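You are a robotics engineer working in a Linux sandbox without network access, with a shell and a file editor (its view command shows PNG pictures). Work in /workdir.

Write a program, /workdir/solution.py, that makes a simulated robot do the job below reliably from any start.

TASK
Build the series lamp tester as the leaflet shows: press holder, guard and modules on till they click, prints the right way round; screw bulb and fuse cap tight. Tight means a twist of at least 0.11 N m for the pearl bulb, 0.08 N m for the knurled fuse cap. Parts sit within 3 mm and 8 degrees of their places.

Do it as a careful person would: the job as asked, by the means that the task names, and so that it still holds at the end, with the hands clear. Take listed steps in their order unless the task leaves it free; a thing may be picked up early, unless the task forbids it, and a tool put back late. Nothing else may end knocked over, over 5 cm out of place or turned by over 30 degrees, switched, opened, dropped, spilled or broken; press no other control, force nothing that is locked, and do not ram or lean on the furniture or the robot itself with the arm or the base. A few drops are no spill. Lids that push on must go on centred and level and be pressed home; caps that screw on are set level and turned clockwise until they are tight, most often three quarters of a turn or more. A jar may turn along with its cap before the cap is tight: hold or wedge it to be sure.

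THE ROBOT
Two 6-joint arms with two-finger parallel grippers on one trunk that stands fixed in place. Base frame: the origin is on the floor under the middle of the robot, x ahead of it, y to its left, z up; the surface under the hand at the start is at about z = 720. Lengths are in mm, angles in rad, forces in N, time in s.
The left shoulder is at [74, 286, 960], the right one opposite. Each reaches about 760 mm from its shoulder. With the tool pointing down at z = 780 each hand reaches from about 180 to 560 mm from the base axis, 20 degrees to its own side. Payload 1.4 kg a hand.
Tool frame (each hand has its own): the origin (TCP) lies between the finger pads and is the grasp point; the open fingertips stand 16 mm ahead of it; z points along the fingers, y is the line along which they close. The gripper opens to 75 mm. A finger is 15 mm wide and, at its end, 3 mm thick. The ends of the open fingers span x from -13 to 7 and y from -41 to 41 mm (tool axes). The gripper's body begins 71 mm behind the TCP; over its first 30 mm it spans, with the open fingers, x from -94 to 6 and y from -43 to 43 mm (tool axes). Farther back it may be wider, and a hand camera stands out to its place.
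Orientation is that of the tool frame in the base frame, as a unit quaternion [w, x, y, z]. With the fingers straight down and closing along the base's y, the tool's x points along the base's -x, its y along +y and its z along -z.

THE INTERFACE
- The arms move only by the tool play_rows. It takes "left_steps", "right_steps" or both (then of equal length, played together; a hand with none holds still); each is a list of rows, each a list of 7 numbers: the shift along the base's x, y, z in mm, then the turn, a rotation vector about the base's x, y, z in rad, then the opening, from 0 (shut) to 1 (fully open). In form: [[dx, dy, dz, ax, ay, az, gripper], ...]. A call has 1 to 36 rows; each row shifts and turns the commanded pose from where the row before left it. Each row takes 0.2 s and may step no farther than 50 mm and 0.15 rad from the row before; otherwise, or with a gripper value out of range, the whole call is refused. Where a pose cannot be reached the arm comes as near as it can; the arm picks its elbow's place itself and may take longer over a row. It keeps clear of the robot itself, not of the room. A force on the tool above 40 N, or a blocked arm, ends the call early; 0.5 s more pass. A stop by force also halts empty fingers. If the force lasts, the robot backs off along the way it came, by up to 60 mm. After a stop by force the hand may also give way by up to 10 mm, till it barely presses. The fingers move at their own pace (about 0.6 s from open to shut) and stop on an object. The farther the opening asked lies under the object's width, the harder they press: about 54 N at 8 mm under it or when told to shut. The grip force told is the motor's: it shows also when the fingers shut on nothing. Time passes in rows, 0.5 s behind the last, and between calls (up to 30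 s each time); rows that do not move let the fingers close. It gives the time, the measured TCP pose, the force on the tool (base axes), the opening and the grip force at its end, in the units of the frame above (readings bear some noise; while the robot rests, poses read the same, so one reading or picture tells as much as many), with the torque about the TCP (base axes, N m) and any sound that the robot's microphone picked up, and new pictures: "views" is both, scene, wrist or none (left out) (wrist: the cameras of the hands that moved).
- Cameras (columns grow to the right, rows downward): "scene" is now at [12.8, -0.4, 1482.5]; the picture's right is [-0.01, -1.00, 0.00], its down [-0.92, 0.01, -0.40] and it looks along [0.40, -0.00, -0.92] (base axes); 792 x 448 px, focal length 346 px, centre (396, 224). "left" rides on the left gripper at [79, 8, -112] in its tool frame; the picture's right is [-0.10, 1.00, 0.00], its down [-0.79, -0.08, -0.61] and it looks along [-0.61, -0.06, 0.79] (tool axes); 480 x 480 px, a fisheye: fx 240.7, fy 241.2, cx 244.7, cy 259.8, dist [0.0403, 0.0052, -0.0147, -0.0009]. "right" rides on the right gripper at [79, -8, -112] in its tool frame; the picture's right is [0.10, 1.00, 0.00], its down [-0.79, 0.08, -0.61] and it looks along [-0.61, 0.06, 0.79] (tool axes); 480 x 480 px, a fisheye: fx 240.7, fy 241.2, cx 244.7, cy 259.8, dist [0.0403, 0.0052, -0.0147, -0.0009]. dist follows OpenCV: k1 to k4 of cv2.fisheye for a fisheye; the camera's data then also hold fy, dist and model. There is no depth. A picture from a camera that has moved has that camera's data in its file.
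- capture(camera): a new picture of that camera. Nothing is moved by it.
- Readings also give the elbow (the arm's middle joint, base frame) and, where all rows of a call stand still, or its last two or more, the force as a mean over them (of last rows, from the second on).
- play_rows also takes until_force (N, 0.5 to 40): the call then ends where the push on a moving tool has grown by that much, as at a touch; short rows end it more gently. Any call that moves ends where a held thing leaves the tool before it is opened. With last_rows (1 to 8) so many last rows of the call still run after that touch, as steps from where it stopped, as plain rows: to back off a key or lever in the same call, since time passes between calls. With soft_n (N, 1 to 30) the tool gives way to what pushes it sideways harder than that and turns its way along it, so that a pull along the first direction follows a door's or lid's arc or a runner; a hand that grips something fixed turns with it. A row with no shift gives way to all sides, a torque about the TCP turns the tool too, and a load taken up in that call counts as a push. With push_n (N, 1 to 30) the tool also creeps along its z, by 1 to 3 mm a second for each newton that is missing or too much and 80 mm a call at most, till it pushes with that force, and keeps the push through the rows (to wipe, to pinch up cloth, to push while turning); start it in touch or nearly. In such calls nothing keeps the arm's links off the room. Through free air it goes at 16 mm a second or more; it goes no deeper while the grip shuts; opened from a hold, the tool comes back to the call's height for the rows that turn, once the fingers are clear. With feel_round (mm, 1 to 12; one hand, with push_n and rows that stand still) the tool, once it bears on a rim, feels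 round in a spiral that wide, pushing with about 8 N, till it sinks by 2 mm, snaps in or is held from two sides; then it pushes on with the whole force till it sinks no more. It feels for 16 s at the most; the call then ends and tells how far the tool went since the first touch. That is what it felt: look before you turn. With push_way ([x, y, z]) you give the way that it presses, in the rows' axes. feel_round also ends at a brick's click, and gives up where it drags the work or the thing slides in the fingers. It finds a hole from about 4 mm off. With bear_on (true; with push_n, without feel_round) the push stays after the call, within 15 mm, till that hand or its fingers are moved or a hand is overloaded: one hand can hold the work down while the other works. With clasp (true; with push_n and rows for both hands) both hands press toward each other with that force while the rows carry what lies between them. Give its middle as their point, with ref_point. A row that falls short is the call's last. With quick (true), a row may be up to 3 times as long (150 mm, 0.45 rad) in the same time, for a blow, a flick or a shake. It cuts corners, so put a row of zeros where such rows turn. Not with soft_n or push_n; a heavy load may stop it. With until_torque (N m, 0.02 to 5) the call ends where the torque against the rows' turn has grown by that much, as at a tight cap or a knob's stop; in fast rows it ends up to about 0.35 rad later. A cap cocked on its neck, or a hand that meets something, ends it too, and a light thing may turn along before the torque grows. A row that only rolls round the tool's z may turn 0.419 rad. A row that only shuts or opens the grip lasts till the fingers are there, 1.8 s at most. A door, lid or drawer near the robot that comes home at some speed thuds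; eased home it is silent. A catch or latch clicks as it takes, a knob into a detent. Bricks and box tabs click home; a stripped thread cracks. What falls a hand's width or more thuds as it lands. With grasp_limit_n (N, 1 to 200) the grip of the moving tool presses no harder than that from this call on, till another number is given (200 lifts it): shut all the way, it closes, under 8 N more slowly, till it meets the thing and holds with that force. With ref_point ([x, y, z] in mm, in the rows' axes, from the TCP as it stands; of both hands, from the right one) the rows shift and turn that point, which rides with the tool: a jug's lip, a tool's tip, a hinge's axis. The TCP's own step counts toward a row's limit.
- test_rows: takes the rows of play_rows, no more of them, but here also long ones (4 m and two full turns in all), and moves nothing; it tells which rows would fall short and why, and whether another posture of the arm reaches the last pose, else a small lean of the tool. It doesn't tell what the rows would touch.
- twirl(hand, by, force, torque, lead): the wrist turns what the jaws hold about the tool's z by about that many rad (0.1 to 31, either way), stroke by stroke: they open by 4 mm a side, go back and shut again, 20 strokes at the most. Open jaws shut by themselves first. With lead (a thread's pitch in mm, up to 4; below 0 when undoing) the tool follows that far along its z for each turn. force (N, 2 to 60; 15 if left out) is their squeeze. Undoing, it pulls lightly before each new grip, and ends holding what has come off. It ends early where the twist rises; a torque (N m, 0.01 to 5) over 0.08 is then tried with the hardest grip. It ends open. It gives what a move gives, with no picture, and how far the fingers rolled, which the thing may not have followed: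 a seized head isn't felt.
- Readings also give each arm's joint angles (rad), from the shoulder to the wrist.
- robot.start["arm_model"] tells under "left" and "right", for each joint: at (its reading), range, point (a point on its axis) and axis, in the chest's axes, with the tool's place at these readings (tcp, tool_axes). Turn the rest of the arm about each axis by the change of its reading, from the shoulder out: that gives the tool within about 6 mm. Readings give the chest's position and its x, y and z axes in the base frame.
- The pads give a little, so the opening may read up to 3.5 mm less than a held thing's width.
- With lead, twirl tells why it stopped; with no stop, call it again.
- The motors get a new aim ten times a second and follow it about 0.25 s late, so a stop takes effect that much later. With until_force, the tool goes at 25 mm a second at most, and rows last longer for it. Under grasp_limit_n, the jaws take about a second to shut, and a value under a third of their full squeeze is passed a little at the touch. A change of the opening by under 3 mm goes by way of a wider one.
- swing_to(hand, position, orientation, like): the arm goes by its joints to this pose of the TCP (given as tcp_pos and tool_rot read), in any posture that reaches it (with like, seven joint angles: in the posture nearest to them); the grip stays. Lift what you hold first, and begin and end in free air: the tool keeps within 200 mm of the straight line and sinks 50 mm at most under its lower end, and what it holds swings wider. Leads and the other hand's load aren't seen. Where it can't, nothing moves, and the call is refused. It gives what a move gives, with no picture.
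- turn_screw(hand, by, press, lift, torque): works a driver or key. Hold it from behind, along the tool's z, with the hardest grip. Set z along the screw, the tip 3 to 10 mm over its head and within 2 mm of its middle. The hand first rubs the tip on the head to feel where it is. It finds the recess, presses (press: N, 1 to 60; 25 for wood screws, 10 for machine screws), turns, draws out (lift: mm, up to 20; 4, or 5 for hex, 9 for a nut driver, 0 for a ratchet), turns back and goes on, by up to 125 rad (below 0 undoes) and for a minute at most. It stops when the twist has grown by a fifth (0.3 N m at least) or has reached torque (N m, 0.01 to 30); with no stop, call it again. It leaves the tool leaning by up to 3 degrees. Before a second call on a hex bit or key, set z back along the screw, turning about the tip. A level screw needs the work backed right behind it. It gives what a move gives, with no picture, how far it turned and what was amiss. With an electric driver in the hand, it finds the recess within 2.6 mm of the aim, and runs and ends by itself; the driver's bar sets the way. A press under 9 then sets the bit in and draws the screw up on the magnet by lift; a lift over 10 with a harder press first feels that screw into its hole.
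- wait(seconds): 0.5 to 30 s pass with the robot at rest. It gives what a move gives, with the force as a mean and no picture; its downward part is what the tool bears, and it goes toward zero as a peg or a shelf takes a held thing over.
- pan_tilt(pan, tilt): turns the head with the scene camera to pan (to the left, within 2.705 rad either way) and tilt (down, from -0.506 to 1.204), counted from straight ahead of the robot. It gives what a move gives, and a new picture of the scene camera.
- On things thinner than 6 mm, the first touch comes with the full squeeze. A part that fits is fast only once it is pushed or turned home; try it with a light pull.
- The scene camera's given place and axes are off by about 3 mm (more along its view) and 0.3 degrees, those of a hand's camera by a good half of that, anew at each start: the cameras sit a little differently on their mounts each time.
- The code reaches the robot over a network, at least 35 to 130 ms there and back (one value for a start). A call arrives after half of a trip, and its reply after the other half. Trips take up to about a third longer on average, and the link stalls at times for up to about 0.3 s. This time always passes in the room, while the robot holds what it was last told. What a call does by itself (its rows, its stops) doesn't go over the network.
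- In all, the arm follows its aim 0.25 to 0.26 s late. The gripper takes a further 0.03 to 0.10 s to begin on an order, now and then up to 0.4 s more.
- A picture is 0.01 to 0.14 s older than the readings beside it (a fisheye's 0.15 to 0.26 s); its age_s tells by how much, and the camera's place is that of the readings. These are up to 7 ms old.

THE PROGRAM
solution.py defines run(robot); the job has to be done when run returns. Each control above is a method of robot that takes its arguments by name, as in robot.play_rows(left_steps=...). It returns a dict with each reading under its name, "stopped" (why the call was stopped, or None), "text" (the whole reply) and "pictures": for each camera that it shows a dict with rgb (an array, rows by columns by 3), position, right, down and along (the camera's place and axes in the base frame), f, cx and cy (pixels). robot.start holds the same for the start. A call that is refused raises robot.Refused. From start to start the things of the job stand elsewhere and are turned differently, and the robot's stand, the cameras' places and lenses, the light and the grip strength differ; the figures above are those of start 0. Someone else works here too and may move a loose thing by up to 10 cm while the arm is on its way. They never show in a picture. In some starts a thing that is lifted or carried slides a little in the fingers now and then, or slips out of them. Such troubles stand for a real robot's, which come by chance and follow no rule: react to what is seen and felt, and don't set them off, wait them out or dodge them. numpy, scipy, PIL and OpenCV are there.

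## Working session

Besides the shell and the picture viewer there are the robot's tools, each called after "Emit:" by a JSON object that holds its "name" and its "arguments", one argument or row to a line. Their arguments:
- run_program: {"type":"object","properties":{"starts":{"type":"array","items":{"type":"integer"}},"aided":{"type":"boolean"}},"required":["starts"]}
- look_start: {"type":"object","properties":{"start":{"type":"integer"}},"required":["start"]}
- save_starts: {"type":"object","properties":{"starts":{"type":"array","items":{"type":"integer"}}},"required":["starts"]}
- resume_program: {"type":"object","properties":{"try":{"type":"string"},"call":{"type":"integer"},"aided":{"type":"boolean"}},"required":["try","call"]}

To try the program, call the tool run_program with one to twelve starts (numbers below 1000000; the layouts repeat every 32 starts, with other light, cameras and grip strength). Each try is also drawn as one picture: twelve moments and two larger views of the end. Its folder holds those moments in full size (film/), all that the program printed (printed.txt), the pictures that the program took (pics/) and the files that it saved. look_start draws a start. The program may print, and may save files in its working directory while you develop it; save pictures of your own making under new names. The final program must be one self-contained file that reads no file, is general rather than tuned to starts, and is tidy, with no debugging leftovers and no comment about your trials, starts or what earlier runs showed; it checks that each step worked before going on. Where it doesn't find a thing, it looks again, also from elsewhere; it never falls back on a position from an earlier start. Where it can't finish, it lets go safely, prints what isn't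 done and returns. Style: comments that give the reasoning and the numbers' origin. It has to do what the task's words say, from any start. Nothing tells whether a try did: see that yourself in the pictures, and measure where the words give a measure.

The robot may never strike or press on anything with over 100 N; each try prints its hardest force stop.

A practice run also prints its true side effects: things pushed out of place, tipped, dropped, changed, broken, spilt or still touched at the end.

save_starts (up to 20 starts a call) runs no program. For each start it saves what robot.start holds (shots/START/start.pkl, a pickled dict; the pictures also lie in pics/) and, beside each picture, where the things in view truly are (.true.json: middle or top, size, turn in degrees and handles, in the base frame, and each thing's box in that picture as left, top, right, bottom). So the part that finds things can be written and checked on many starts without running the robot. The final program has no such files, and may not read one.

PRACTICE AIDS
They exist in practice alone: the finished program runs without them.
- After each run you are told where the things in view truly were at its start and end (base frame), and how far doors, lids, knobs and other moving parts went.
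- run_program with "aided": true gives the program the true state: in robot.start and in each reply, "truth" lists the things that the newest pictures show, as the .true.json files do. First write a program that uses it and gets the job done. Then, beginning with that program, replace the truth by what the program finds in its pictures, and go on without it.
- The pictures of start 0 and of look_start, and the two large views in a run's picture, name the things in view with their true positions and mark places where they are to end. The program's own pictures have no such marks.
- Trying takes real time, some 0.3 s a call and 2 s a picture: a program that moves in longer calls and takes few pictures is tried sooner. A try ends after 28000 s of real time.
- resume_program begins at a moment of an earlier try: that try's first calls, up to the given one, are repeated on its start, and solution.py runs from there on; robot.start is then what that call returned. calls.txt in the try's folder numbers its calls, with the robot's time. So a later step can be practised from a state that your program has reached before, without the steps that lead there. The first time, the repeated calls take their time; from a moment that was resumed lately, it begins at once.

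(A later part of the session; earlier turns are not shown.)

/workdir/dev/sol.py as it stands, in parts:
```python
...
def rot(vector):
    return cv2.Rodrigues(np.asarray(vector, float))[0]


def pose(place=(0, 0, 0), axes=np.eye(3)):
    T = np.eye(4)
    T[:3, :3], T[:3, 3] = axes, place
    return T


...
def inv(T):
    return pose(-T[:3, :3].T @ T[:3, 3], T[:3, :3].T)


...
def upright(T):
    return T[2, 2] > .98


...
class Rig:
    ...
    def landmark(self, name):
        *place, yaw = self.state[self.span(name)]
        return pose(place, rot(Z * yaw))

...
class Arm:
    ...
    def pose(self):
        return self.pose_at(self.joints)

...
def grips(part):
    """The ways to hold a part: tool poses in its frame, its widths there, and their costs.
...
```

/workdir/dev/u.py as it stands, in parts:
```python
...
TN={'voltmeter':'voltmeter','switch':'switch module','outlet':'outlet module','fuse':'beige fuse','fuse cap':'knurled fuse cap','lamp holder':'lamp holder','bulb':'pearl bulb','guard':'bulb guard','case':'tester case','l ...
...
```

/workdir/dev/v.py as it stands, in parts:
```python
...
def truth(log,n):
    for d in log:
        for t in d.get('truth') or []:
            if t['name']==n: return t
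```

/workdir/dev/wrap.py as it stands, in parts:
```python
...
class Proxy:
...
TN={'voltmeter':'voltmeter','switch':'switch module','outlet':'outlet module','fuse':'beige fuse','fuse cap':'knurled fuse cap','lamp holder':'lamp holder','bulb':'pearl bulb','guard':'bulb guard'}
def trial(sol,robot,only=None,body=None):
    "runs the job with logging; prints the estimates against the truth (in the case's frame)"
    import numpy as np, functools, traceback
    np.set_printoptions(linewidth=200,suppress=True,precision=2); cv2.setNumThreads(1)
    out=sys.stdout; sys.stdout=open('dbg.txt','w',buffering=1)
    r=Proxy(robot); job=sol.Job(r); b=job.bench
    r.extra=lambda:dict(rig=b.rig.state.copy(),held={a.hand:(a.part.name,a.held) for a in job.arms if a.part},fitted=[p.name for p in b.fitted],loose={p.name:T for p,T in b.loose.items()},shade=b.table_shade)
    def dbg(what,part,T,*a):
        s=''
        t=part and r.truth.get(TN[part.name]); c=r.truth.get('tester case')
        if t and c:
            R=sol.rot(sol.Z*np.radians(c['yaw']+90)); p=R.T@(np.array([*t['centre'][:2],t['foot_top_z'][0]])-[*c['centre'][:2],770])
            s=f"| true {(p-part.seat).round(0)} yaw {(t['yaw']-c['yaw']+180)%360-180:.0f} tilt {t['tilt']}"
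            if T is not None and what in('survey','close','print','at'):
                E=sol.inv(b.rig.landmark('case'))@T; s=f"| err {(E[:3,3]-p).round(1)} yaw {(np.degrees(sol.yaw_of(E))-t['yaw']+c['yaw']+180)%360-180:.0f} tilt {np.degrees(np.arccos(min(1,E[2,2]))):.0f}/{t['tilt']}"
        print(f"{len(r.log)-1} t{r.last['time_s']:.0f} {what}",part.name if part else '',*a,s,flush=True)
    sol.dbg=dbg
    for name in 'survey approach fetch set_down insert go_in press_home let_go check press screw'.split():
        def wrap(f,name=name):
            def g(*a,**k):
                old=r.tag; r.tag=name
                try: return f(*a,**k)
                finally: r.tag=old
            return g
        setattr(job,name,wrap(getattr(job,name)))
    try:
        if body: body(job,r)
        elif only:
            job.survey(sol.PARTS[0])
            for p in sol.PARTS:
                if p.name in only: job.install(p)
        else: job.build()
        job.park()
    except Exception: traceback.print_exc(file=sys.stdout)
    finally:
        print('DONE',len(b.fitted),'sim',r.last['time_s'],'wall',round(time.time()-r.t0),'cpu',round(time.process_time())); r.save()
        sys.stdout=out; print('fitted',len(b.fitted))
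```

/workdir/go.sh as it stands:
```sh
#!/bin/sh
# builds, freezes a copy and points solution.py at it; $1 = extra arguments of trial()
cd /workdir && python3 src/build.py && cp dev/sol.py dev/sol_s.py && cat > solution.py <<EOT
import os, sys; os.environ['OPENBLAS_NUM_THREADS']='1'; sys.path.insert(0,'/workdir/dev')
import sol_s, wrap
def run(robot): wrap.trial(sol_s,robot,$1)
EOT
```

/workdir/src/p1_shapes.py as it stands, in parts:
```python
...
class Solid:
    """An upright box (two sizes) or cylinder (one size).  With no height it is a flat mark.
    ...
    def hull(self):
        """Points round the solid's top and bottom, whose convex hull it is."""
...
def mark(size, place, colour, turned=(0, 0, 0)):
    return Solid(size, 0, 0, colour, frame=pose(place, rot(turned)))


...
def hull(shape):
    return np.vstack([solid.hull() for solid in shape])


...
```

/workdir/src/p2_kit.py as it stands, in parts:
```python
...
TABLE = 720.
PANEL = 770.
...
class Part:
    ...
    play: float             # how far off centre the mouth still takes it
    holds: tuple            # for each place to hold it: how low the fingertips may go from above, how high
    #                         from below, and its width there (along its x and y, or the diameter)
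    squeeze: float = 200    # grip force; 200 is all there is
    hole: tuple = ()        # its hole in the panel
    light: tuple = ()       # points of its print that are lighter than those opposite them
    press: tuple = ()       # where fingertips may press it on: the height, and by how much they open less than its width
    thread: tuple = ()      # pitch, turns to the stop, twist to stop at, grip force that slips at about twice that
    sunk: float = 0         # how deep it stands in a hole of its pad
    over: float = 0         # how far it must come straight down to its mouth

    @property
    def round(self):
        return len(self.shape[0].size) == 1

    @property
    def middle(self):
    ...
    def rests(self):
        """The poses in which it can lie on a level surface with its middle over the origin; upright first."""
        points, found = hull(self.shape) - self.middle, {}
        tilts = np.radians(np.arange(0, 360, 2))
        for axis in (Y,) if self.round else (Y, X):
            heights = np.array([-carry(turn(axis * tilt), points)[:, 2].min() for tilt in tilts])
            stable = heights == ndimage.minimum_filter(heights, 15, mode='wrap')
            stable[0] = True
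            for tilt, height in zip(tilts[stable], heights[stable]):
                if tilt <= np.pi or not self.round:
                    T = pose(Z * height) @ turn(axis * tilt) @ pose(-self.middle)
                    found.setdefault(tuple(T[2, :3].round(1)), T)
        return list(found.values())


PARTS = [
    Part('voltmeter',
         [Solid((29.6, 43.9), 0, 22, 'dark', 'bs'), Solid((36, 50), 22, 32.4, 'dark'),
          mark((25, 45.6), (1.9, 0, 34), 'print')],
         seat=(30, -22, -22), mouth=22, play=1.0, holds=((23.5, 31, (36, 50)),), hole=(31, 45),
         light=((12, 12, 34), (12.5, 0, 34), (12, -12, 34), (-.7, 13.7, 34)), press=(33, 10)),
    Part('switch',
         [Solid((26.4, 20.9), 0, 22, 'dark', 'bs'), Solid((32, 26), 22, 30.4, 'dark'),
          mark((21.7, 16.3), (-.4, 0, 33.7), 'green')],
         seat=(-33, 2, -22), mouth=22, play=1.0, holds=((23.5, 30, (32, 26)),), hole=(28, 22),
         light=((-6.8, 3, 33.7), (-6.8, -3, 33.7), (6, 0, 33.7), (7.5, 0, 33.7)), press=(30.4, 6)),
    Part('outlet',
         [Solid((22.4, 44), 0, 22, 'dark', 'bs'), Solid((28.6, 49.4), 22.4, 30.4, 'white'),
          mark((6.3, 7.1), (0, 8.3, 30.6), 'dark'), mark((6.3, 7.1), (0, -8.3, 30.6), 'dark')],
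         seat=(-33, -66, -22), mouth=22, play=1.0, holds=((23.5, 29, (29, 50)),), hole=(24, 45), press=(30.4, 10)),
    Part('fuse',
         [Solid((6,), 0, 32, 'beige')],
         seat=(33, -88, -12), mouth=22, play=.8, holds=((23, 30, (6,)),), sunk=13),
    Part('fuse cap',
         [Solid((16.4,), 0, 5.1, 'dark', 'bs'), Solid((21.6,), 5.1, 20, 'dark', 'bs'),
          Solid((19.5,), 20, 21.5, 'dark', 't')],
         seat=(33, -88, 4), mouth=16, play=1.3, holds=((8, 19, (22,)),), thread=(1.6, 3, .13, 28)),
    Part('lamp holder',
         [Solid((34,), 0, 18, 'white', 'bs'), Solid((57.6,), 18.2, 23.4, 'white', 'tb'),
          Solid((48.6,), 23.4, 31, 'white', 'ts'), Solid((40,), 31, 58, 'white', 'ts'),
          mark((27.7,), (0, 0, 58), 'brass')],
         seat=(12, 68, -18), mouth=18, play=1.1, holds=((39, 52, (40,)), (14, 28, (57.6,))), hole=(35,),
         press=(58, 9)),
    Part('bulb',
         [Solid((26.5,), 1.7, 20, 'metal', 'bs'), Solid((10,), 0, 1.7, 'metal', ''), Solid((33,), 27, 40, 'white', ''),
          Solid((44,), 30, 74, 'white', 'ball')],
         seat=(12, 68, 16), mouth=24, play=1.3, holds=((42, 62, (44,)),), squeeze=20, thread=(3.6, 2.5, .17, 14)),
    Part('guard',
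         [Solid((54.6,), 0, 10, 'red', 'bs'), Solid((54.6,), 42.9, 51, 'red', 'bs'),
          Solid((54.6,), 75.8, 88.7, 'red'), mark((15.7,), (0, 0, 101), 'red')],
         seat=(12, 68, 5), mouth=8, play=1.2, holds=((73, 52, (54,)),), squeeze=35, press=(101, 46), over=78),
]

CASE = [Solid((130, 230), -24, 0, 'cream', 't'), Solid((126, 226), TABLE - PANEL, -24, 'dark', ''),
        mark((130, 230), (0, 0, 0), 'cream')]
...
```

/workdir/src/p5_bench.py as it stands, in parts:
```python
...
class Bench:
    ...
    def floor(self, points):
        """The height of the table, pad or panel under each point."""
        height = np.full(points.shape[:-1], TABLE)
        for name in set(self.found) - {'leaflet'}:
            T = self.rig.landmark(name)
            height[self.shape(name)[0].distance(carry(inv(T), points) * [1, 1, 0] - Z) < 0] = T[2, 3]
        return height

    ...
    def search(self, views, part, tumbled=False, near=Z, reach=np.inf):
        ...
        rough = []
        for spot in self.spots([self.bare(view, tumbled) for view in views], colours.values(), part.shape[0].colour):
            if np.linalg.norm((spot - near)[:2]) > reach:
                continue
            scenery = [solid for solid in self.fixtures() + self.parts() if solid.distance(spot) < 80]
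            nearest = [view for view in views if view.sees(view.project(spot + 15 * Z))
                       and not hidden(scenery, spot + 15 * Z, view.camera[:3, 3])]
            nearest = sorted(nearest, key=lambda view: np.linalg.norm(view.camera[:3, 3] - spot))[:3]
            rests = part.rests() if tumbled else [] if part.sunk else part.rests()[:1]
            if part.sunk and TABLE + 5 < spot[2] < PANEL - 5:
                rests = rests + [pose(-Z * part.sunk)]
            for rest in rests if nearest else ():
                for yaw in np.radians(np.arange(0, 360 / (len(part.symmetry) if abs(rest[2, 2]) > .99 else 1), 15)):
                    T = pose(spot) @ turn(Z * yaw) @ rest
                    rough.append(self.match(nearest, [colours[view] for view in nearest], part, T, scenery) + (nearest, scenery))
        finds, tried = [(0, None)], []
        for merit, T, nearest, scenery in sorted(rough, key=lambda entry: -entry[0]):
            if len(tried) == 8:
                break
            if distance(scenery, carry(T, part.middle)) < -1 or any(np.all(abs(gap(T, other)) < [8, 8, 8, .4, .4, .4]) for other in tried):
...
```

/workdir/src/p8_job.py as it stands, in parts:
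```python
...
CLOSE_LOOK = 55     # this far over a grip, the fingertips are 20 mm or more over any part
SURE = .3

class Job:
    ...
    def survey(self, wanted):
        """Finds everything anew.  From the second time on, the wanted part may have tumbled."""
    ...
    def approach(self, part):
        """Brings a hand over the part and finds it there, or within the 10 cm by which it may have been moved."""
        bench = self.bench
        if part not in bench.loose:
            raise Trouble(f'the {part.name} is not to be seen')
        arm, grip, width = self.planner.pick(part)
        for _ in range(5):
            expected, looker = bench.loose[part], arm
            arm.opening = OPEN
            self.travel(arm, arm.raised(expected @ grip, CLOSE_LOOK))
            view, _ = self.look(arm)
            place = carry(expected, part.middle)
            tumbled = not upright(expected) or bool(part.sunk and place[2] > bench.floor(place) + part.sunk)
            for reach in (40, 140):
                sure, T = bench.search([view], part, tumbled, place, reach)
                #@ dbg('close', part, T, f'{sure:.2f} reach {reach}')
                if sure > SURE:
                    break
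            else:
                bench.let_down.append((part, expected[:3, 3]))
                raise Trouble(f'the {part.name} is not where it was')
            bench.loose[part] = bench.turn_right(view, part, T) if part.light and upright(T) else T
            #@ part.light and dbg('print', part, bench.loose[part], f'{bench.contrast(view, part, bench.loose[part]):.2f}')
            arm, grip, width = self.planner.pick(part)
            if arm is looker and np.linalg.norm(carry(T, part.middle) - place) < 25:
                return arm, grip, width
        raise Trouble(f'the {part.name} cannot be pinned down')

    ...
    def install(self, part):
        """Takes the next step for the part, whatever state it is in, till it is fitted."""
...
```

View /workdir/v/a.png

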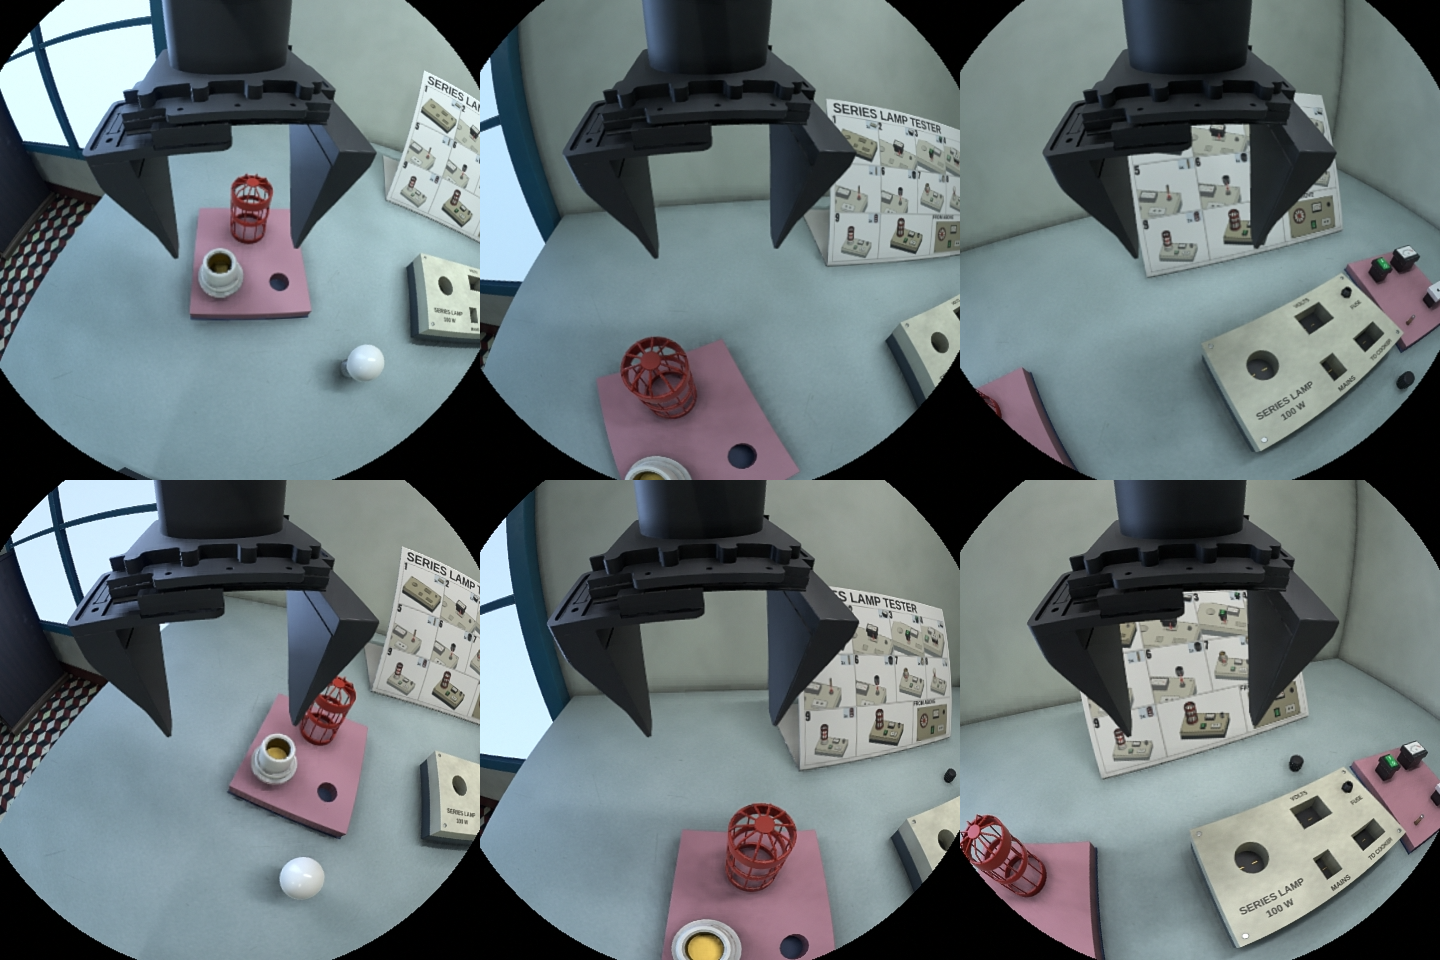

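```bash
cd /workdir && python3 - <<'E'
import re
p='src/p2_kit.py'; s=open(p).read()
a=s.index("PARTS = ["); b=s.index("CASE = [")
s=s[:a]+'''PARTS = [
    Part('voltmeter',
         [Solid((29.1, 43.7), .9, 22, 'dark', 'bs'), Solid((35.7, 49.8), 22, 33.6, 'dark', bevel=.7),
          mark((24, 44.5), (3, 0, 33.5), 'print')],
         seat=(30, -22, -22), mouth=22, play=1.0, holds=((23.5, 31, (36, 50)),), hole=(31, 45),
         light=((12, 12, 33.5), (12.5, 0, 33.5), (12, -12, 33.5)), press=(33, 10)),
    Part('switch',
         [Solid((26.2, 20.5), 1, 22, 'dark', 'bs'), Solid((31.8, 25.7), 21.8, 30.7, 'dark', bevel=.9),
          mark((21.9, 15.9), (-.4, 0, 32.9), 'green', Y * -.104)],
         seat=(-33, 2, -22), mouth=22, play=1.0, holds=((23.5, 30, (32, 26)),), hole=(28, 22),
         light=((-6.8, 3, 32.2), (-6.8, -3, 32.2), (6, 0, 33.6), (7.5, 0, 33.7)), press=(30.7, 6)),
    Part('outlet',
         [Solid((22.4, 43.5), 1, 22, 'dark', 'bs'), Solid((28.8, 49.8), 21.3, 30.2, 'white', bevel=.5),
          mark((6.1, 7), (0, 8.3, 30.3), 'dark'), mark((6.1, 7), (0, -8.3, 30.3), 'dark')],
         seat=(-33, -66, -22), mouth=22, play=1.0, holds=((23.5, 29, (29, 50)),), hole=(24, 45), press=(30.2, 10)),
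    Part('fuse',
         [Solid((6,), 0, 32, 'beige')],
         seat=(33, -88, -12), mouth=22, play=.8, holds=((23, 30, (6,)),), sunk=13),
    Part('fuse cap',
         [Solid((17.2,), 0, 3, 'dark', 'bs'), Solid((21.8,), 2.2, 21.5, 'dark', bevel=3.1)],
         seat=(33, -88, 4), mouth=16, play=1.3, holds=((8, 19, (22,)),), thread=(1.6, 3, .13, 28)),
    Part('lamp holder',
         [Solid((34,), 0, 18, 'white', 'bs'), Solid((57.6,), 18.1, 24.7, 'white', bevel=1.4),
          Solid((48.8,), 23.4, 31.6, 'white', 'ts', 1), Solid((39.5,), 28, 58.2, 'white', 'ts', 1.6),
          mark((27.9,), (0, 0, 57.4), 'brass')],
         seat=(12, 68, -18), mouth=18, play=1.1, holds=((39, 52, (40,)), (14, 28, (57.6,))), hole=(35,),
         press=(58, 9)),
    Part('bulb',
         [Solid((26.2,), 3.4, 20, 'metal', 'bs'), Solid((10,), 0, 3.4, 'metal', ''), Solid((33,), 27, 40, 'white', ''),
          Solid((44.6,), 30.2, 74.8, 'white', 'ball')],
         seat=(12, 68, 16), mouth=24, play=1.3, holds=((42, 62, (44,)),), squeeze=20, thread=(3.6, 2.5, .17, 14),
         sunk=21),
    Part('guard',
         [Solid((54.4,), .2, 10, 'red', 'bs'), Solid((54.7,), 42.2, 51, 'red', 'bs'),
          Solid((54.6,), 74.7, 88.2, 'red'), mark((15.8,), (0, 0, 100.2), 'red')],
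         seat=(12, 68, 5), mouth=8, play=1.2, holds=((73, 52, (54,)),), squeeze=35, press=(101, 46), over=78),
]

'''+s[b:]
s=s.replace("""        points, found = hull(self.shape) - self.middle, {}
""","""        points, found = hull(self.shape) - self.middle, {(0, 0, 1): pose()}
""").replace("""            stable[0] = True
""","")
s=s.replace("sunk: float = 0         # how deep it stands in a hole of its pad","sunk: float = 0         # how deep it may stand in a hole of its pad")
open(p,'w').write(s)
p='src/p5_bench.py'; s=open(p).read()
s=s.replace("""            rests = part.rests() if tumbled else [] if part.sunk else part.rests()[:1]
            if part.sunk and TABLE + 5 < spot[2] < PANEL - 5:
                rests = rests + [pose(-Z * part.sunk)]
""","""            rests = part.rests() if tumbled else [pose()]
            if part.sunk and TABLE < spot[2] - 5 < PANEL - 10:       # on a pad
                rests.append(pose(-Z * part.sunk))
""")
open(p,'w').write(s)
p='src/p8_job.py'; s=open(p).read()
s=s.replace("""            tumbled = not upright(expected) or bool(part.sunk and place[2] > bench.floor(place) + part.sunk)
""","").replace("bench.search([view], part, tumbled, place, reach)","bench.search([view], part, not upright(expected), place, reach)")
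s=s.replace("SURE = .3","SURE = .2")
open(p,'w').write(s)
p='dev/wrap.py'; s=open(p).read()
s=s.replace("""    r=Proxy(robot);""","""    if isinstance(only,dict): only=only.get(int(os.getcwd().split('start')[-1]))
    if isinstance(only,str): only=[p.name for i,p in enumerate(sol.PARTS) if str(i) in only]
    r=Proxy(robot);""")
s=s.replace("def trial(sol,robot,only=None,body=None):","def trial(sol,robot,only=None,body=None,cheat=False):")
s=s.replace("""    sol.dbg=dbg
""","""    sol.dbg=dbg
    if cheat:
        real=b.search
        def search(views,part,*a,**k):
            t=r.truth.get(TN[part.name]); c=r.truth.get('tester case')
            if len(views)==1 or job.surveys>1 or not t: return real(views,part,*a,**k)
            C=sol.pose([*c['centre'][:2],770],sol.rot(sol.Z*np.radians(c['yaw']+90)))
            return .9,b.rig.landmark('case')@sol.inv(C)@sol.pose([*t['centre'][:2],t['foot_top_z'][0]],sol.rot(sol.Z*np.radians(t['yaw']+90)))
        b.search=search
""")
s=s.replace("""            job.survey(sol.PARTS[0])
            for p in sol.PARTS:
                if p.name in only: job.install(p)
""","""            job.survey(sol.PARTS[0])
            for p in sol.PARTS:
                if p.name in only:
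                    for k in range(2):
                        try:
                            if k: job.survey(p)
                            job.install(p); break
                        except sol.Trouble as e: print('TROUBLE',e)
""")
open(p,'w').write(s)
E
./go.sh "cheat=True,only={1:'012',2:'34',3:'567',4:'034'}"; cd dev; python3 -c "
from u import *
for p in PARTS: print(p.name,[(T[2,:3].round(2),T[2,3].round(1)) for T in p.rests()], len(grips(p)[0]))"
```

```text
voltmeter [(array([0., 0., 1.]), np.float64(0.0)), (array([-0.99,  0.  ,  0.14]), np.float64(14.6)), (array([-0.,  0., -1.]), np.float64(33.6)), (array([0.99, 0.  , 0.14]), np.float64(14.6)), (array([0.  , 0.99, 0.14]), np.float64(21.6)), (array([ 0.  , -0.99,  0.14]), np.float64(21.6))] 480
switch [(array([0., 0., 1.]), np.float64(0.0)), (array([-0.99,  0.  ,  0.14]), np.float64(12.8)), (array([ 0.1 ,  0.  , -0.99]), np.float64(32.8)), (array([0.99, 0.  , 0.14]), np.float64(12.8)), (array([0.  , 0.99, 0.1 ]), np.float64(10.5)), (array([ 0.,  0., -1.]), np.float64(34.0)), (array([ 0.  , -0.99,  0.1 ]), np.float64(10.5))] 480
outlet [(array([0., 0., 1.]), np.float64(0.0)), (array([-0.99,  0.  ,  0.14]), np.float64(11.3)), (array([-0.,  0., -1.]), np.float64(30.3)), (array([0.99, 0.  , 0.14]), np.float64(11.3)), (array([0.  , 0.99, 0.14]), np.float64(21.7)), (array([ 0.  , -0.99,  0.14]), np.float64(21.7))] 240
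fuse [(array([0., 0., 1.]), np.float64(0.0)), (array([-1.,  0.,  0.]), np.float64(3.0)), (array([-0.,  0., -1.]), np.float64(32.0))] 120
fuse cap [(array([0., 0., 1.]), np.float64(0.0)), (array([-1.,  0.,  0.]), np.float64(10.7)), (array([-0.,  0., -1.]), np.float64(21.5))] 120
lamp holder [(array([0., 0., 1.]), np.float64(0.0)), (array([-0.85,  0.  ,  0.53]), np.float64(14.5)), (array([-0.97,  0.  , -0.24]), np.float64(33.5)), (array([-0.,  0., -1.]), np.float64(58.2))] 192
bulb [(array([0., 0., 1.]), np.float64(0.0)), (array([-0.98,  0.  ,  0.17]), np.float64(12.5))] 120
guard [(array([0., 0., 1.]), np.float64(0.0)), (array([-1.,  0.,  0.]), np.float64(26.9)), (array([-0.,  0., -1.]), np.float64(100.2))] 120
```

Emit:
{"name": "run_program", "arguments": {
  "starts": [1,2,3,4],
  "aided": true
}}

```text
start 1: the program ran to its end; ended at 237 s after 103 calls; force stops 0; side effects: none; picture: runs/016_start1/film.png
truly, at the start (base frame, mm): beige fuse middle [409.0, -284.0, 739.0], turned -84.0 degrees; voltmeter middle [526.0, -357.0, 753.0], turned -84.0 degrees; switch module middle [512.0, -278.0, 754.0], turned -84.0 degrees; outlet module middle [432.0, -372.0, 751.0], turned -84.0 degrees; knurled fuse cap middle [322.0, -188.0, 731.0], turned -133.0 degrees; lamp holder middle [359.0, 316.0, 773.0], turned -82.0 degrees; pearl bulb middle [464.0, 106.0, 757.0], turned -117.0 degrees; bulb guard middle [454.0, 290.0, 794.0], turned -82.0 degrees; lamp parts pad middle [409.0, 283.0, 732.0], turned -82.0 degrees; tester case middle [465.0, -100.0, 750.0], turned -90.0 degrees; module pad middle [473.0, -328.0, 728.0], turned -84.0 degrees
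truly, at the end (base frame, mm): beige fuse middle [409.0, -284.0, 739.0], turned -84.0 degrees; voltmeter middle [495.0, -122.0, 765.0], turned -90.0 degrees; switch module middle [432.0, -98.0, 767.0], turned -89.0 degrees; outlet module middle [432.0, -166.0, 764.0], turned 90.0 degrees; knurled fuse cap middle [322.0, -188.0, 731.0], turned -133.0 degrees; lamp holder middle [359.0, 316.0, 773.0], turned -82.0 degrees; pearl bulb middle [464.0, 106.0, 757.0], turned -117.0 degrees; bulb guard middle [454.0, 290.0, 794.0], turned -82.0 degrees; lamp parts pad middle [409.0, 283.0, 732.0], turned -82.0 degrees; module pad middle [473.0, -328.0, 728.0], turned -84.0 degrees; tester case middle [465.0, -100.0, 750.0], turned -90.0 degrees
fitted 3

start 2: the program ran to its end; ended at 304 s after 122 calls; force stops 0; side effects: none; picture: runs/016_start2/film.png
truly, at the start (base frame, mm): beige fuse middle [379.0, -138.0, 739.0], turned -84.0 degrees; voltmeter middle [496.0, -210.0, 753.0], turned -84.0 degrees; switch module middle [482.0, -131.0, 754.0], turned -84.0 degrees; outlet module middle [402.0, -226.0, 751.0], turned -84.0 degrees; knurled fuse cap middle [336.0, -44.0, 731.0], turned -116.0 degrees; lamp holder middle [367.0, 423.0, 773.0], turned -70.0 degrees; pearl bulb middle [354.0, 233.0, 757.0], turned -175.0 degrees; bulb guard middle [465.0, 416.0, 794.0], turned -70.0 degrees; module pad middle [442.0, -181.0, 728.0], turned -84.0 degrees; tester case middle [465.0, 50.0, 750.0], turned -90.0 degrees; lamp parts pad middle [423.0, 401.0, 732.0], turned -70.0 degrees
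truly, at the end (base frame, mm): beige fuse middle [513.0, -59.0, 773.0], turned -167.0 degrees; voltmeter middle [495.0, -210.0, 753.0], turned -83.0 degrees; switch module middle [481.0, -131.0, 754.0], turned -84.0 degrees; outlet module middle [402.0, -226.0, 751.0], turned -83.0 degrees; knurled fuse cap middle [491.0, -12.0, 781.0], turned 150.0 degrees; lamp holder middle [367.0, 423.0, 773.0], turned -70.0 degrees; pearl bulb middle [354.0, 233.0, 757.0], turned -175.0 degrees; bulb guard middle [465.0, 416.0, 794.0], turned -70.0 degrees; lamp parts pad middle [423.0, 401.0, 732.0], turned -70.0 degrees; module pad middle [442.0, -181.0, 728.0], turned -83.0 degrees
fitted 1

start 3: the program ran to its end; ended at 458 s after 168 calls; force stops 0; side effects: none; picture: runs/016_start3/film.png
truly, at the start (base frame, mm): beige fuse middle [403.0, -174.0, 739.0], turned -105.0 degrees; voltmeter middle [486.0, -284.0, 753.0], turned -105.0 degrees; switch module middle [502.0, -205.0, 754.0], turned -105.0 degrees; outlet module middle [393.0, -264.0, 751.0], turned -105.0 degrees; knurled fuse cap middle [346.0, -97.0, 731.0], turned 41.0 degrees; lamp holder middle [412.0, 418.0, 773.0], turned -72.0 degrees; pearl bulb middle [343.0, 219.0, 757.0], turned 132.0 degrees; bulb guard middle [510.0, 407.0, 794.0], turned -72.0 degrees; module pad middle [447.0, -237.0, 728.0], turned -105.0 degrees; tester case middle [465.0, 0.0, 750.0], turned -90.0 degrees; lamp parts pad middle [467.0, 393.0, 732.0], turned -72.0 degrees; lamp tester leaflet middle [760.0, -81.0, 853.0], turned -98.0 degrees
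truly, at the end (base frame, mm): beige fuse middle [403.0, -174.0, 739.0], turned -105.0 degrees; voltmeter middle [486.0, -284.0, 753.0], turned -105.0 degrees; switch module middle [502.0, -205.0, 754.0], turned -105.0 degrees; outlet module middle [393.0, -264.0, 751.0], turned -105.0 degrees; knurled fuse cap middle [346.0, -97.0, 731.0], turned 41.0 degrees; lamp holder middle [477.0, 68.0, 781.0], turned 77.0 degrees; pearl bulb middle [477.0, 68.0, 823.0], turned -55.0 degrees; bulb guard middle [477.0, 68.0, 826.0], turned -63.0 degrees; lamp parts pad middle [467.0, 393.0, 732.0], turned -72.0 degrees; module pad middle [447.0, -237.0, 728.0], turned -105.0 degrees
fitted 3

start 4: the program ran to its end; ended at 692 s after 272 calls; force stops 0; side effects: none; picture: runs/016_start4/film.png
truly, at the start (base frame, mm): voltmeter middle [485.0, -285.0, 753.0], turned -102.0 degrees; switch module middle [496.0, -206.0, 754.0], turned -102.0 degrees; outlet module middle [391.0, -271.0, 751.0], turned -102.0 degrees; knurled fuse cap middle [594.0, -85.0, 731.0], turned -177.0 degrees; lamp holder middle [436.0, 362.0, 773.0], turned -95.0 degrees; pearl bulb middle [312.0, 295.0, 757.0], turned -99.0 degrees; bulb guard middle [522.0, 313.0, 794.0], turned -95.0 degrees; module pad middle [443.0, -241.0, 728.0], turned -102.0 degrees; tester case middle [465.0, 0.0, 750.0], turned -90.0 degrees; lamp parts pad middle [477.0, 318.0, 732.0], turned -95.0 degrees
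truly, at the end (base frame, mm): voltmeter middle [495.0, -22.0, 765.0], turned -90.0 degrees; switch module middle [496.0, -206.0, 754.0], turned -101.0 degrees; outlet module middle [391.0, -271.0, 751.0], turned -101.0 degrees; knurled fuse cap middle [498.0, -88.0, 785.0], turned -173.0 degrees; lamp holder middle [436.0, 362.0, 773.0], turned -95.0 degrees; pearl bulb middle [312.0, 295.0, 757.0], turned -99.0 degrees; bulb guard middle [522.0, 313.0, 794.0], turned -95.0 degrees; module pad middle [443.0, -241.0, 728.0], turned -102.0 degrees; lamp parts pad middle [477.0, 318.0, 732.0], turned -95.0 degrees
fitted 2
```

```bash
cd /workdir; cat runs/016_start1/dbg.txt runs/016_start3/dbg.txt | cut -c1-200
```

```text
19 t37 survey guard 0.90 | err [-0.  0.  0.] yaw 0 tilt 0/0
19 t37 survey lamp holder 0.90 | err [0. 0. 0.] yaw 0 tilt 0/0
19 t37 survey bulb 0.90 | err [-0.  0.  0.] yaw 0 tilt 0/0
19 t37 survey voltmeter 0.90 | err [-0.  0.  0.] yaw 0 tilt 0/0
19 t37 survey outlet 0.90 | err [-0.  0.  0.] yaw 0 tilt 0/0
19 t37 survey switch 0.90 | err [-0.  0.  0.] yaw 0 tilt 0/0
19 t37 survey fuse cap 0.90 | err [-0.  0.  0.] yaw 0 tilt 0/0
19 t37 survey fuse 0.90 | err [-0.  0.  0.] yaw 0 tilt 0/0
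21 t55 close voltmeter 0.49 reach 40 | err [ 4.1 -1.4  1.4] yaw 0 tilt 0/0
21 t55 print voltmeter 1.87 | err [ 4.  -1.5  1.6] yaw 0 tilt 0/0
24 t65 at voltmeter 0.90/277 moved [-4.  -2.4 -0.3] [-0.2 -0.1 -0.1] arm off [ 2.8  1.8 -0.9] [0.1 0.2 0. ] | err [ 0.  -3.8  1.2] yaw -0 tilt 0/0
28 t76 width  right 48.4 tilt 6 held off [-0.5  0.2 -0.8] [-0.1 -0.2  0. ] 
31 t84 in hand  0.77/207 [ 0.3 -1.8  0.1] [-0.1  0.1  0.1] 
31 t84 offset voltmeter [ 0.7 -1.1 43.2] [-0.4 -0.1  0.1] | true [ 0. -1. 43.] yaw 0 tilt 1
33 t86 in hand  0.78/206 [-0.1 -0.1 -0. ] [-0.1 -0.  -0.1] 
33 t86 offset voltmeter [ 0.2  0.5 24.8] [-0.  0. -0.] | true [ 0.  1. 25.] yaw 0 tilt 0
34 t88 went  [ 0.3 -0.2 11.7] [-0.  -0.2 -0.1] 
   [35 ] None ['heard: snap']
39 t94 check voltmeter 1.00/114 [ 0.  -0.1  0.6] [-0.  -0.  -0.1] | true [0. 0. 0.] yaw 0 tilt 0
41 t100 close switch 0.43 reach 40 | err [ 0.7 -1.1  0.3] yaw 1 tilt 0/0
41 t100 print switch 0.77 | err [ 0.6 -1.2  0.5] yaw 1 tilt 0/0
44 t107 at switch 0.91/172 moved [-0.4  0.4  0.4] [-0.2 -0.4 -0. ] arm off [1.8 0.2 1.3] [ 0.3 -0.1  0. ] | err [ 0.2 -0.8  0.9] yaw 0 tilt 0/0
47 t115 width  right 24.9 tilt 0 held off [-0.2 -0.2 -0.6] [ 0.  -0.1  0. ] 
50 t122 in hand  0.81/133 [ 0.5 -1.1  0.2] [ 0.1 -0.5 -0.3] 
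50 t122 offset switch [ 2.7 -0.1 50.1] [ 0.4 -1.1 -0.3] | true [ 2.  0. 50.] yaw 0 tilt 1
55 t133 in hand  0.79/131 [-0.2 -0.3 -0.1] [-0.5  0.3 -0.3] 
55 t133 offset switch [ 1.4  0.6 24.1] [-0.6  0.  -0.4] | true [ 2.  1. 24.] yaw 0 tilt 1
58 t141 in hand  0.90/88 [-2.8 -0.5  2.2] [-0.4  2.6 -0.4] 
58 t141 offset switch [-3.4 -0.1 27.4] [-0.5  2.7 -0.2] | true [-1.  0. 24.] yaw 0 tilt 1
60 t143 in hand  0.76/131 [0.6 0.5 0.2] [ 0.7 -1.2 -0.1] 
60 t143 offset switch [ 0.4 -1.  24.5] [ 0.5 -0.7 -0.4] | true [ 2. -1. 21.] yaw 0 tilt 2
61 t145 shake  [ 0.4 -0.4 23.6] [ 0.1 -0.2  0.1] 
62 t148 went  [ 1.1 -1.6 23.6] [ 0.4 -0.5 -0.1] 
63 t149 in hand  0.84/131 [ 0.1  0.1 -0. ] [ 0.1 -0.3  0.1] 
63 t149 STUCK switch [ 1.4 -0.5 24.3] [ 0.4 -0.9  0. ] | true [ 3.  0. 21.] yaw 1 tilt 2
68 t160 in hand  0.79/131 [ 0.4 -0.   0.2] [-0.1 -0.5  0.3] 
68 t160 offset switch [ 0.2  0.1 23.9] [-0.2 -0.4  0.3] | true [ 0.  0. 23.] yaw 1 tilt 1
69 t161 shake  [ 0.  -0.2 19.1] [ 0.1 -0.4 -0.2] 
70 t164 went  [-0.2 -0.1 14.6] [-0.3 -0.2 -0.1] 
72 t167 push  8 False 793.5 
   [73 press_home] None ['heard: snap']
73 t169 push  14 True 787.1 
77 t175 check switch 1.00/64 [ 0.  -0.3  1.1] [0.1 0.  0.2] | true [0. 0. 1.] yaw 1 tilt 1
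79 t180 close outlet 0.46 reach 40 | err [-0.6 -2.   1.2] yaw 0 tilt 0/0
82 t190 at outlet 0.99/186 moved [ 0.3  3.  -0.7] [-0.2  0.2 -0.1] arm off [ 0.  -2.9  1.5] [-0.1 -0.5  0. ] | err [-0.3  1.1  0.5] yaw 0 tilt 0/0
84 t194 width  right 27.9 tilt 1 held off [0.3 0.3 0.6] [-0.   0.2 -0.2] 
87 t205 in hand  0.86/138 [-0.9 -0.3  0. ] [ 0.6  1.5 -0.2] 
87 t205 offset outlet [-2.2 -1.1 46.3] [ 0.8  1.7 -0.5] | true [-2. -1. 46.] yaw -180 tilt 3
92 t216 in hand  0.78/138 [-0.4  0.3  0.3] [0.2 0.6 0.2] 
92 t216 offset outlet [-1.6  0.5 23.6] [-0.1  0.7  0.3] | true [-1.  0. 23.] yaw -180 tilt 1
94 t221 in hand  0.86/138 [-0.1  0.1  0.1] [-0.  -0.   0.2] 
94 t221 offset outlet [-0.3  0.2 25.5] [-0.1  0.   0.4] | true [ 0.  0. 25.] yaw -180 tilt 1
95 t222 went  [ 0.  -1.  14.2] [ 0.2 -0.3  0.1] 
97 t225 push  8 False 794.1 
   [98 press_home] None ['heard: snap']
98 t227 push  14 True 787.2 
102 t233 check outlet 0.99/74 [-0.1  0.  -0.6] [ 0. -0.  0.] | true [0. 0. 0.] yaw -180 tilt 0
DONE 3 sim 237.4 wall 362 cpu 41
19 t38 survey guard 0.90 | err [-0.  0.  0.] yaw 0 tilt 0/0
19 t38 survey lamp holder 0.90 | err [-0.  0.  0.] yaw 0 tilt 0/0
19 t38 survey bulb 0.90 | err [0. 0. 0.] yaw 0 tilt 0/0
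19 t38 survey voltmeter 0.90 | err [0. 0. 0.] yaw 0 tilt 0/0
19 t38 survey outlet 0.90 | err [0. 0. 0.] yaw 0 tilt 0/0
19 t38 survey switch 0.90 | err [0. 0. 0.] yaw 0 tilt 0/0
19 t38 survey fuse cap 0.90 | err [0. 0. 0.] yaw 0 tilt 0/0
19 t38 survey fuse 0.90 | err [0. 0. 0.] yaw 0 tilt 0/0
21 t55 close lamp holder 0.43 reach 40 | err [-2.7  0.3 -1. ] yaw -18 tilt 1/0
25 t64 at lamp holder 0.78/222 moved [ 0.6  1.6 -0.8] [0.9 0.3 0.1] arm off [-1.3 -0.7  0.2] [-1.  -0.4 -0. ] | err [-2.1  1.9 -1.8] yaw -18 tilt 2/0
27 t69 width  left 38.2 tilt 2 held off [-0.7 -1.8 -0. ] [ 0.3 -0.   0.1] 
30 t81 in hand  0.85/171 [ 2.4  0.6 -0.6] [ 0.3 -0.5  0. ] 
30 t81 offset lamp holder [-0.8 -1.5 34.5] [0.6 0.8 0. ] | true [-1. -1. 35.] yaw 168 tilt 1
35 t92 in hand  0.92/170 [-0.  -0.1  0.2] [-0.1 -0.2  0. ] 
35 t92 offset lamp holder [-1.5  1.4 19.6] [ 0.1  0.1 -0.1] | true [-2.  1. 20.] yaw 167 tilt 1
38 t99 in hand  0.94/168 [-0.   0.1  0.1] [-0.  0.  0.] 
38 t99 offset lamp holder [-0.   0.4 21.8] [ 0.1  0.1 -0.1] | true [-1.  0. 22.] yaw 167 tilt 1
39 t101 shake  [ 2.8 -1.4 15.6] [-0.5 -0.9 -0.1] 
40 t104 went  [ 3.4 -0.9 16. ] [-0.5 -1.1  0. ] 
41 t104 in hand  0.96/168 [-0.1 -0.1  0.2] [-0.1  0.2  0. ] 
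41 t104 STUCK lamp holder [ 3.8 -2.2 16.6] [-0.7 -1.   0. ] | true [ 3. -2. 16.] yaw 167 tilt 2
46 t116 in hand  0.93/168 [-0.1 -0.2 -0.4] [-0.1  0.1  0. ] 
46 t116 offset lamp holder [-0.1  0.1 20. ] [0.1 0.1 0.1] | true [-1.  0. 19.] yaw 167 tilt 1
47 t117 went  [ 0.2 -0.7  9.8] [-0.1 -0.1 -0. ] 
   [49 press_home] None ['heard: snap']
49 t120 push  8 True 805.5 
53 t126 check lamp holder 0.66/126 [ 0.2 -0.5 -1.9] [ 0.1  0.1 -0. ] | true [0. 0. 0.] yaw 167 tilt 0
55 t131 close bulb 0.00 reach 40 | true [-246.  222.  -85.] yaw 153 tilt 78
55 t131 close bulb 0.19 reach 140 | err [29.8 -7.9 16. ] yaw -153 tilt 0/78
TROUBLE the bulb is not where it was
73 t171 survey guard 0.59 | err [-0.8  2.1  0.3] yaw -17 tilt 1/0
73 t171 survey bulb 0.53 | err [-27.4  21.   27.8] yaw 175 tilt 70/78
73 t171 survey voltmeter 0.48 | err [0.5 0.3 2.6] yaw -0 tilt 0/0
73 t171 survey outlet 0.50 | err [ 0.3 -0.3  0.3] yaw -180 tilt 0/0
73 t171 survey switch 0.45 | err [ 1.2 -0.6  0. ] yaw 0 tilt 0/0
73 t171 survey fuse cap 0.69 | err [ 2.1  0.3 -0.4] yaw -130 tilt 0/0
73 t171 survey fuse 0.43 | err [-0.2  0.9  0.2] yaw 16 tilt 0/0
75 t205 close bulb 0.44 reach 40 | err [-30.8  17.6  24.7] yaw 176 tilt 67/78
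78 t214 at bulb 0.83/130 moved [0.5 0.3 1.1] [0.6 0.9 0.2] arm off [ 0.5 -1.6 -0.7] [-0.8 -1.2 -0.1] | err [-30.4  17.9  25.8] yaw 177 tilt 68/78
80 t219 width  left 42.9 tilt 44 held off [-1.1  0.4 -0.7] [-0.  -0.1 -0.1] 
83 t230 in hand  0.71/98 [0.  0.  0.2] [0.3 0.9 0. ] 
83 t230 offset bulb [-0.9 -0.2 47.1] [ 0.3  1.  -0. ] | true [-3.  0. 42.] yaw -149 tilt 11
88 t242 in hand  0.75/97 [ 0.1 -0.   0.1] [-0.1  0.1  0. ] 
88 t242 offset bulb [-0.7 -1.4 26. ] [-0.2  0.4 -0.1] | true [-3. -1. 22.] yaw -149 tilt 10
90 t246 in hand  0.88/60 [-2.9  0.7 -0. ] [ 0.8  3.5 -0.1] 
90 t246 offset bulb [-3.   0.7 26.1] [ 0.9  3.6 -0. ] | true [-3.  1. 22.] yaw -148 tilt 10
92 t249 in hand  0.88/92 [ 0.1 -0.1  0.1] [-0.1  0.  -0. ] 
92 t249 offset bulb [ 0.6  0.4 27.9] [-0.  -0.1  0.1] | true [-2.  1. 25.] yaw -148 tilt 6
93 t250 went  [ 1.1 -0.1 15.1] [ 0.  -0.4 -0.1] 
98 t257 check bulb 0.66/53 [ 0.1 -0.1  8.4] [ 0.  0. -0.] | true [0. 0. 9.] yaw -148 tilt 0
100 t261 check bulb 0.80/46 [0.  0.1 8. ] [-0.  0.  0.] | true [0. 0. 9.] yaw -148 tilt 0
103 t271 stroke bulb True 1.83 of 1.83 h 8.0 w 43.4 13.9 [-0.01, -0.03, 0.05] | true [0. 0. 8.] yaw 107 tilt 0
107 t285 stroke bulb True 1.83 of 1.83 h 7.0 w 42.5 12.9 [0.05, -0.01, 0.0] | true [0. 0. 7.] yaw 3 tilt 0
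111 t301 stroke bulb True 1.83 of 1.83 h 5.9 w 42.9 11.5 [0.0, 0.0, 0.06] | true [0. 0. 6.] yaw -102 tilt 0
115 t316 stroke bulb True 1.83 of 1.83 h 4.9 w 43.2 13.8 [0.01, 0.02, 0.03] | true [0. 0. 5.] yaw 153 tilt 0
119 t331 stroke bulb True 1.83 of 1.83 h 3.8 w 42.6 12.7 [0.04, 0.05, 0.06] | true [0. 0. 4.] yaw 49 tilt 0
123 t345 stroke bulb True 1.83 of 1.83 h 2.8 w 42.6 14.7 [0.02, -0.02, 0.07] | true [0. 0. 3.] yaw -56 tilt 0
127 t360 stroke bulb True 1.84 of 1.83 h 1.7 w 43.1 14.1 [-0.04, -0.08, 0.04] | true [0. 0. 2.] yaw -161 tilt 0
131 t374 stroke bulb True 1.84 of 1.83 h 0.6 w 42.7 13.4 [-0.04, -0.08, 0.07] | true [0. 0. 1.] yaw 94 tilt 0
   [135 screw] stopped in row 12 (left hand): the torque grew by the amount asked; the commanded pose is now the measured one ['stopped in row 12 (left hand): the torque grew by the amount asked; the 
135 t387 stroke bulb False 0.96 of 1.83 h 0 w 42.8 10.9 [0.03, -0.05, -0.16] | true [0. 0. 0.] yaw 39 tilt 0
   [139 screw] stopped in row 3 (left hand): the torque grew by the amount asked; the commanded pose is now the measured one ['stopped in row 3 (left hand): the torque grew by the amount asked; the co
139 t395 stroke bulb False 0.07 of 1.83 h 0 w 42.9 13.7 [-0.01, 0.04, -0.23] | true [0. 0. 0.] yaw 35 tilt 0
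143 t399 check bulb 0.88/48 [-0.   0.1 -1.1] [-0. -0.  0.] | true [0. 0. 0.] yaw 35 tilt 0
145 t407 close guard 0.53 reach 40 | err [-0.5 -0.5  0.4] yaw -18 tilt 0/0
149 t415 at guard 0.82/234 moved [ 1.   0.5 -1. ] [ 0.5  0.  -0. ] arm off [-0.   1.6  7.6] [-0.2 -0.3 -0.1] | err [ 0.5  0.1 -0.7] yaw -18 tilt 1/0
153 t426 width  left 52.4 tilt 18 held off [ 2.2 -0.7  1.3] [ 0.1  0.1 -0.2] 
156 t434 in hand  0.75/202 [-0.3 -0.2  0.2] [-0.8  0.8  0. ] 
156 t434 offset guard [ -3.2   1.6 108. ] [-0.2  1.4 -0.1] | true [ -4.   2. 109.] yaw 28 tilt 1
160 t442 in hand  0.78/200 [-0.2 -0.   0.2] [-0.1  0.1  0. ] 
160 t442 offset guard [-0.4 -0.  89.9] [-0.  0. -0.] | true [-2.  1. 92.] yaw 28 tilt 0
161 t446 went  [ 0.5  0.3 -1.1] [-0.3 -0.5  0.2] 
   [163 press_home] None ['heard: snap']
163 t449 push  8 True 864.7 
167 t454 check guard 0.92/111 [ 0.1 -0.7 -0.4] [ 0.3 -0.1 -0. ] | true [0. 0. 0.] yaw 27 tilt 0
DONE 3 sim 458.1 wall 795 cpu 138
```

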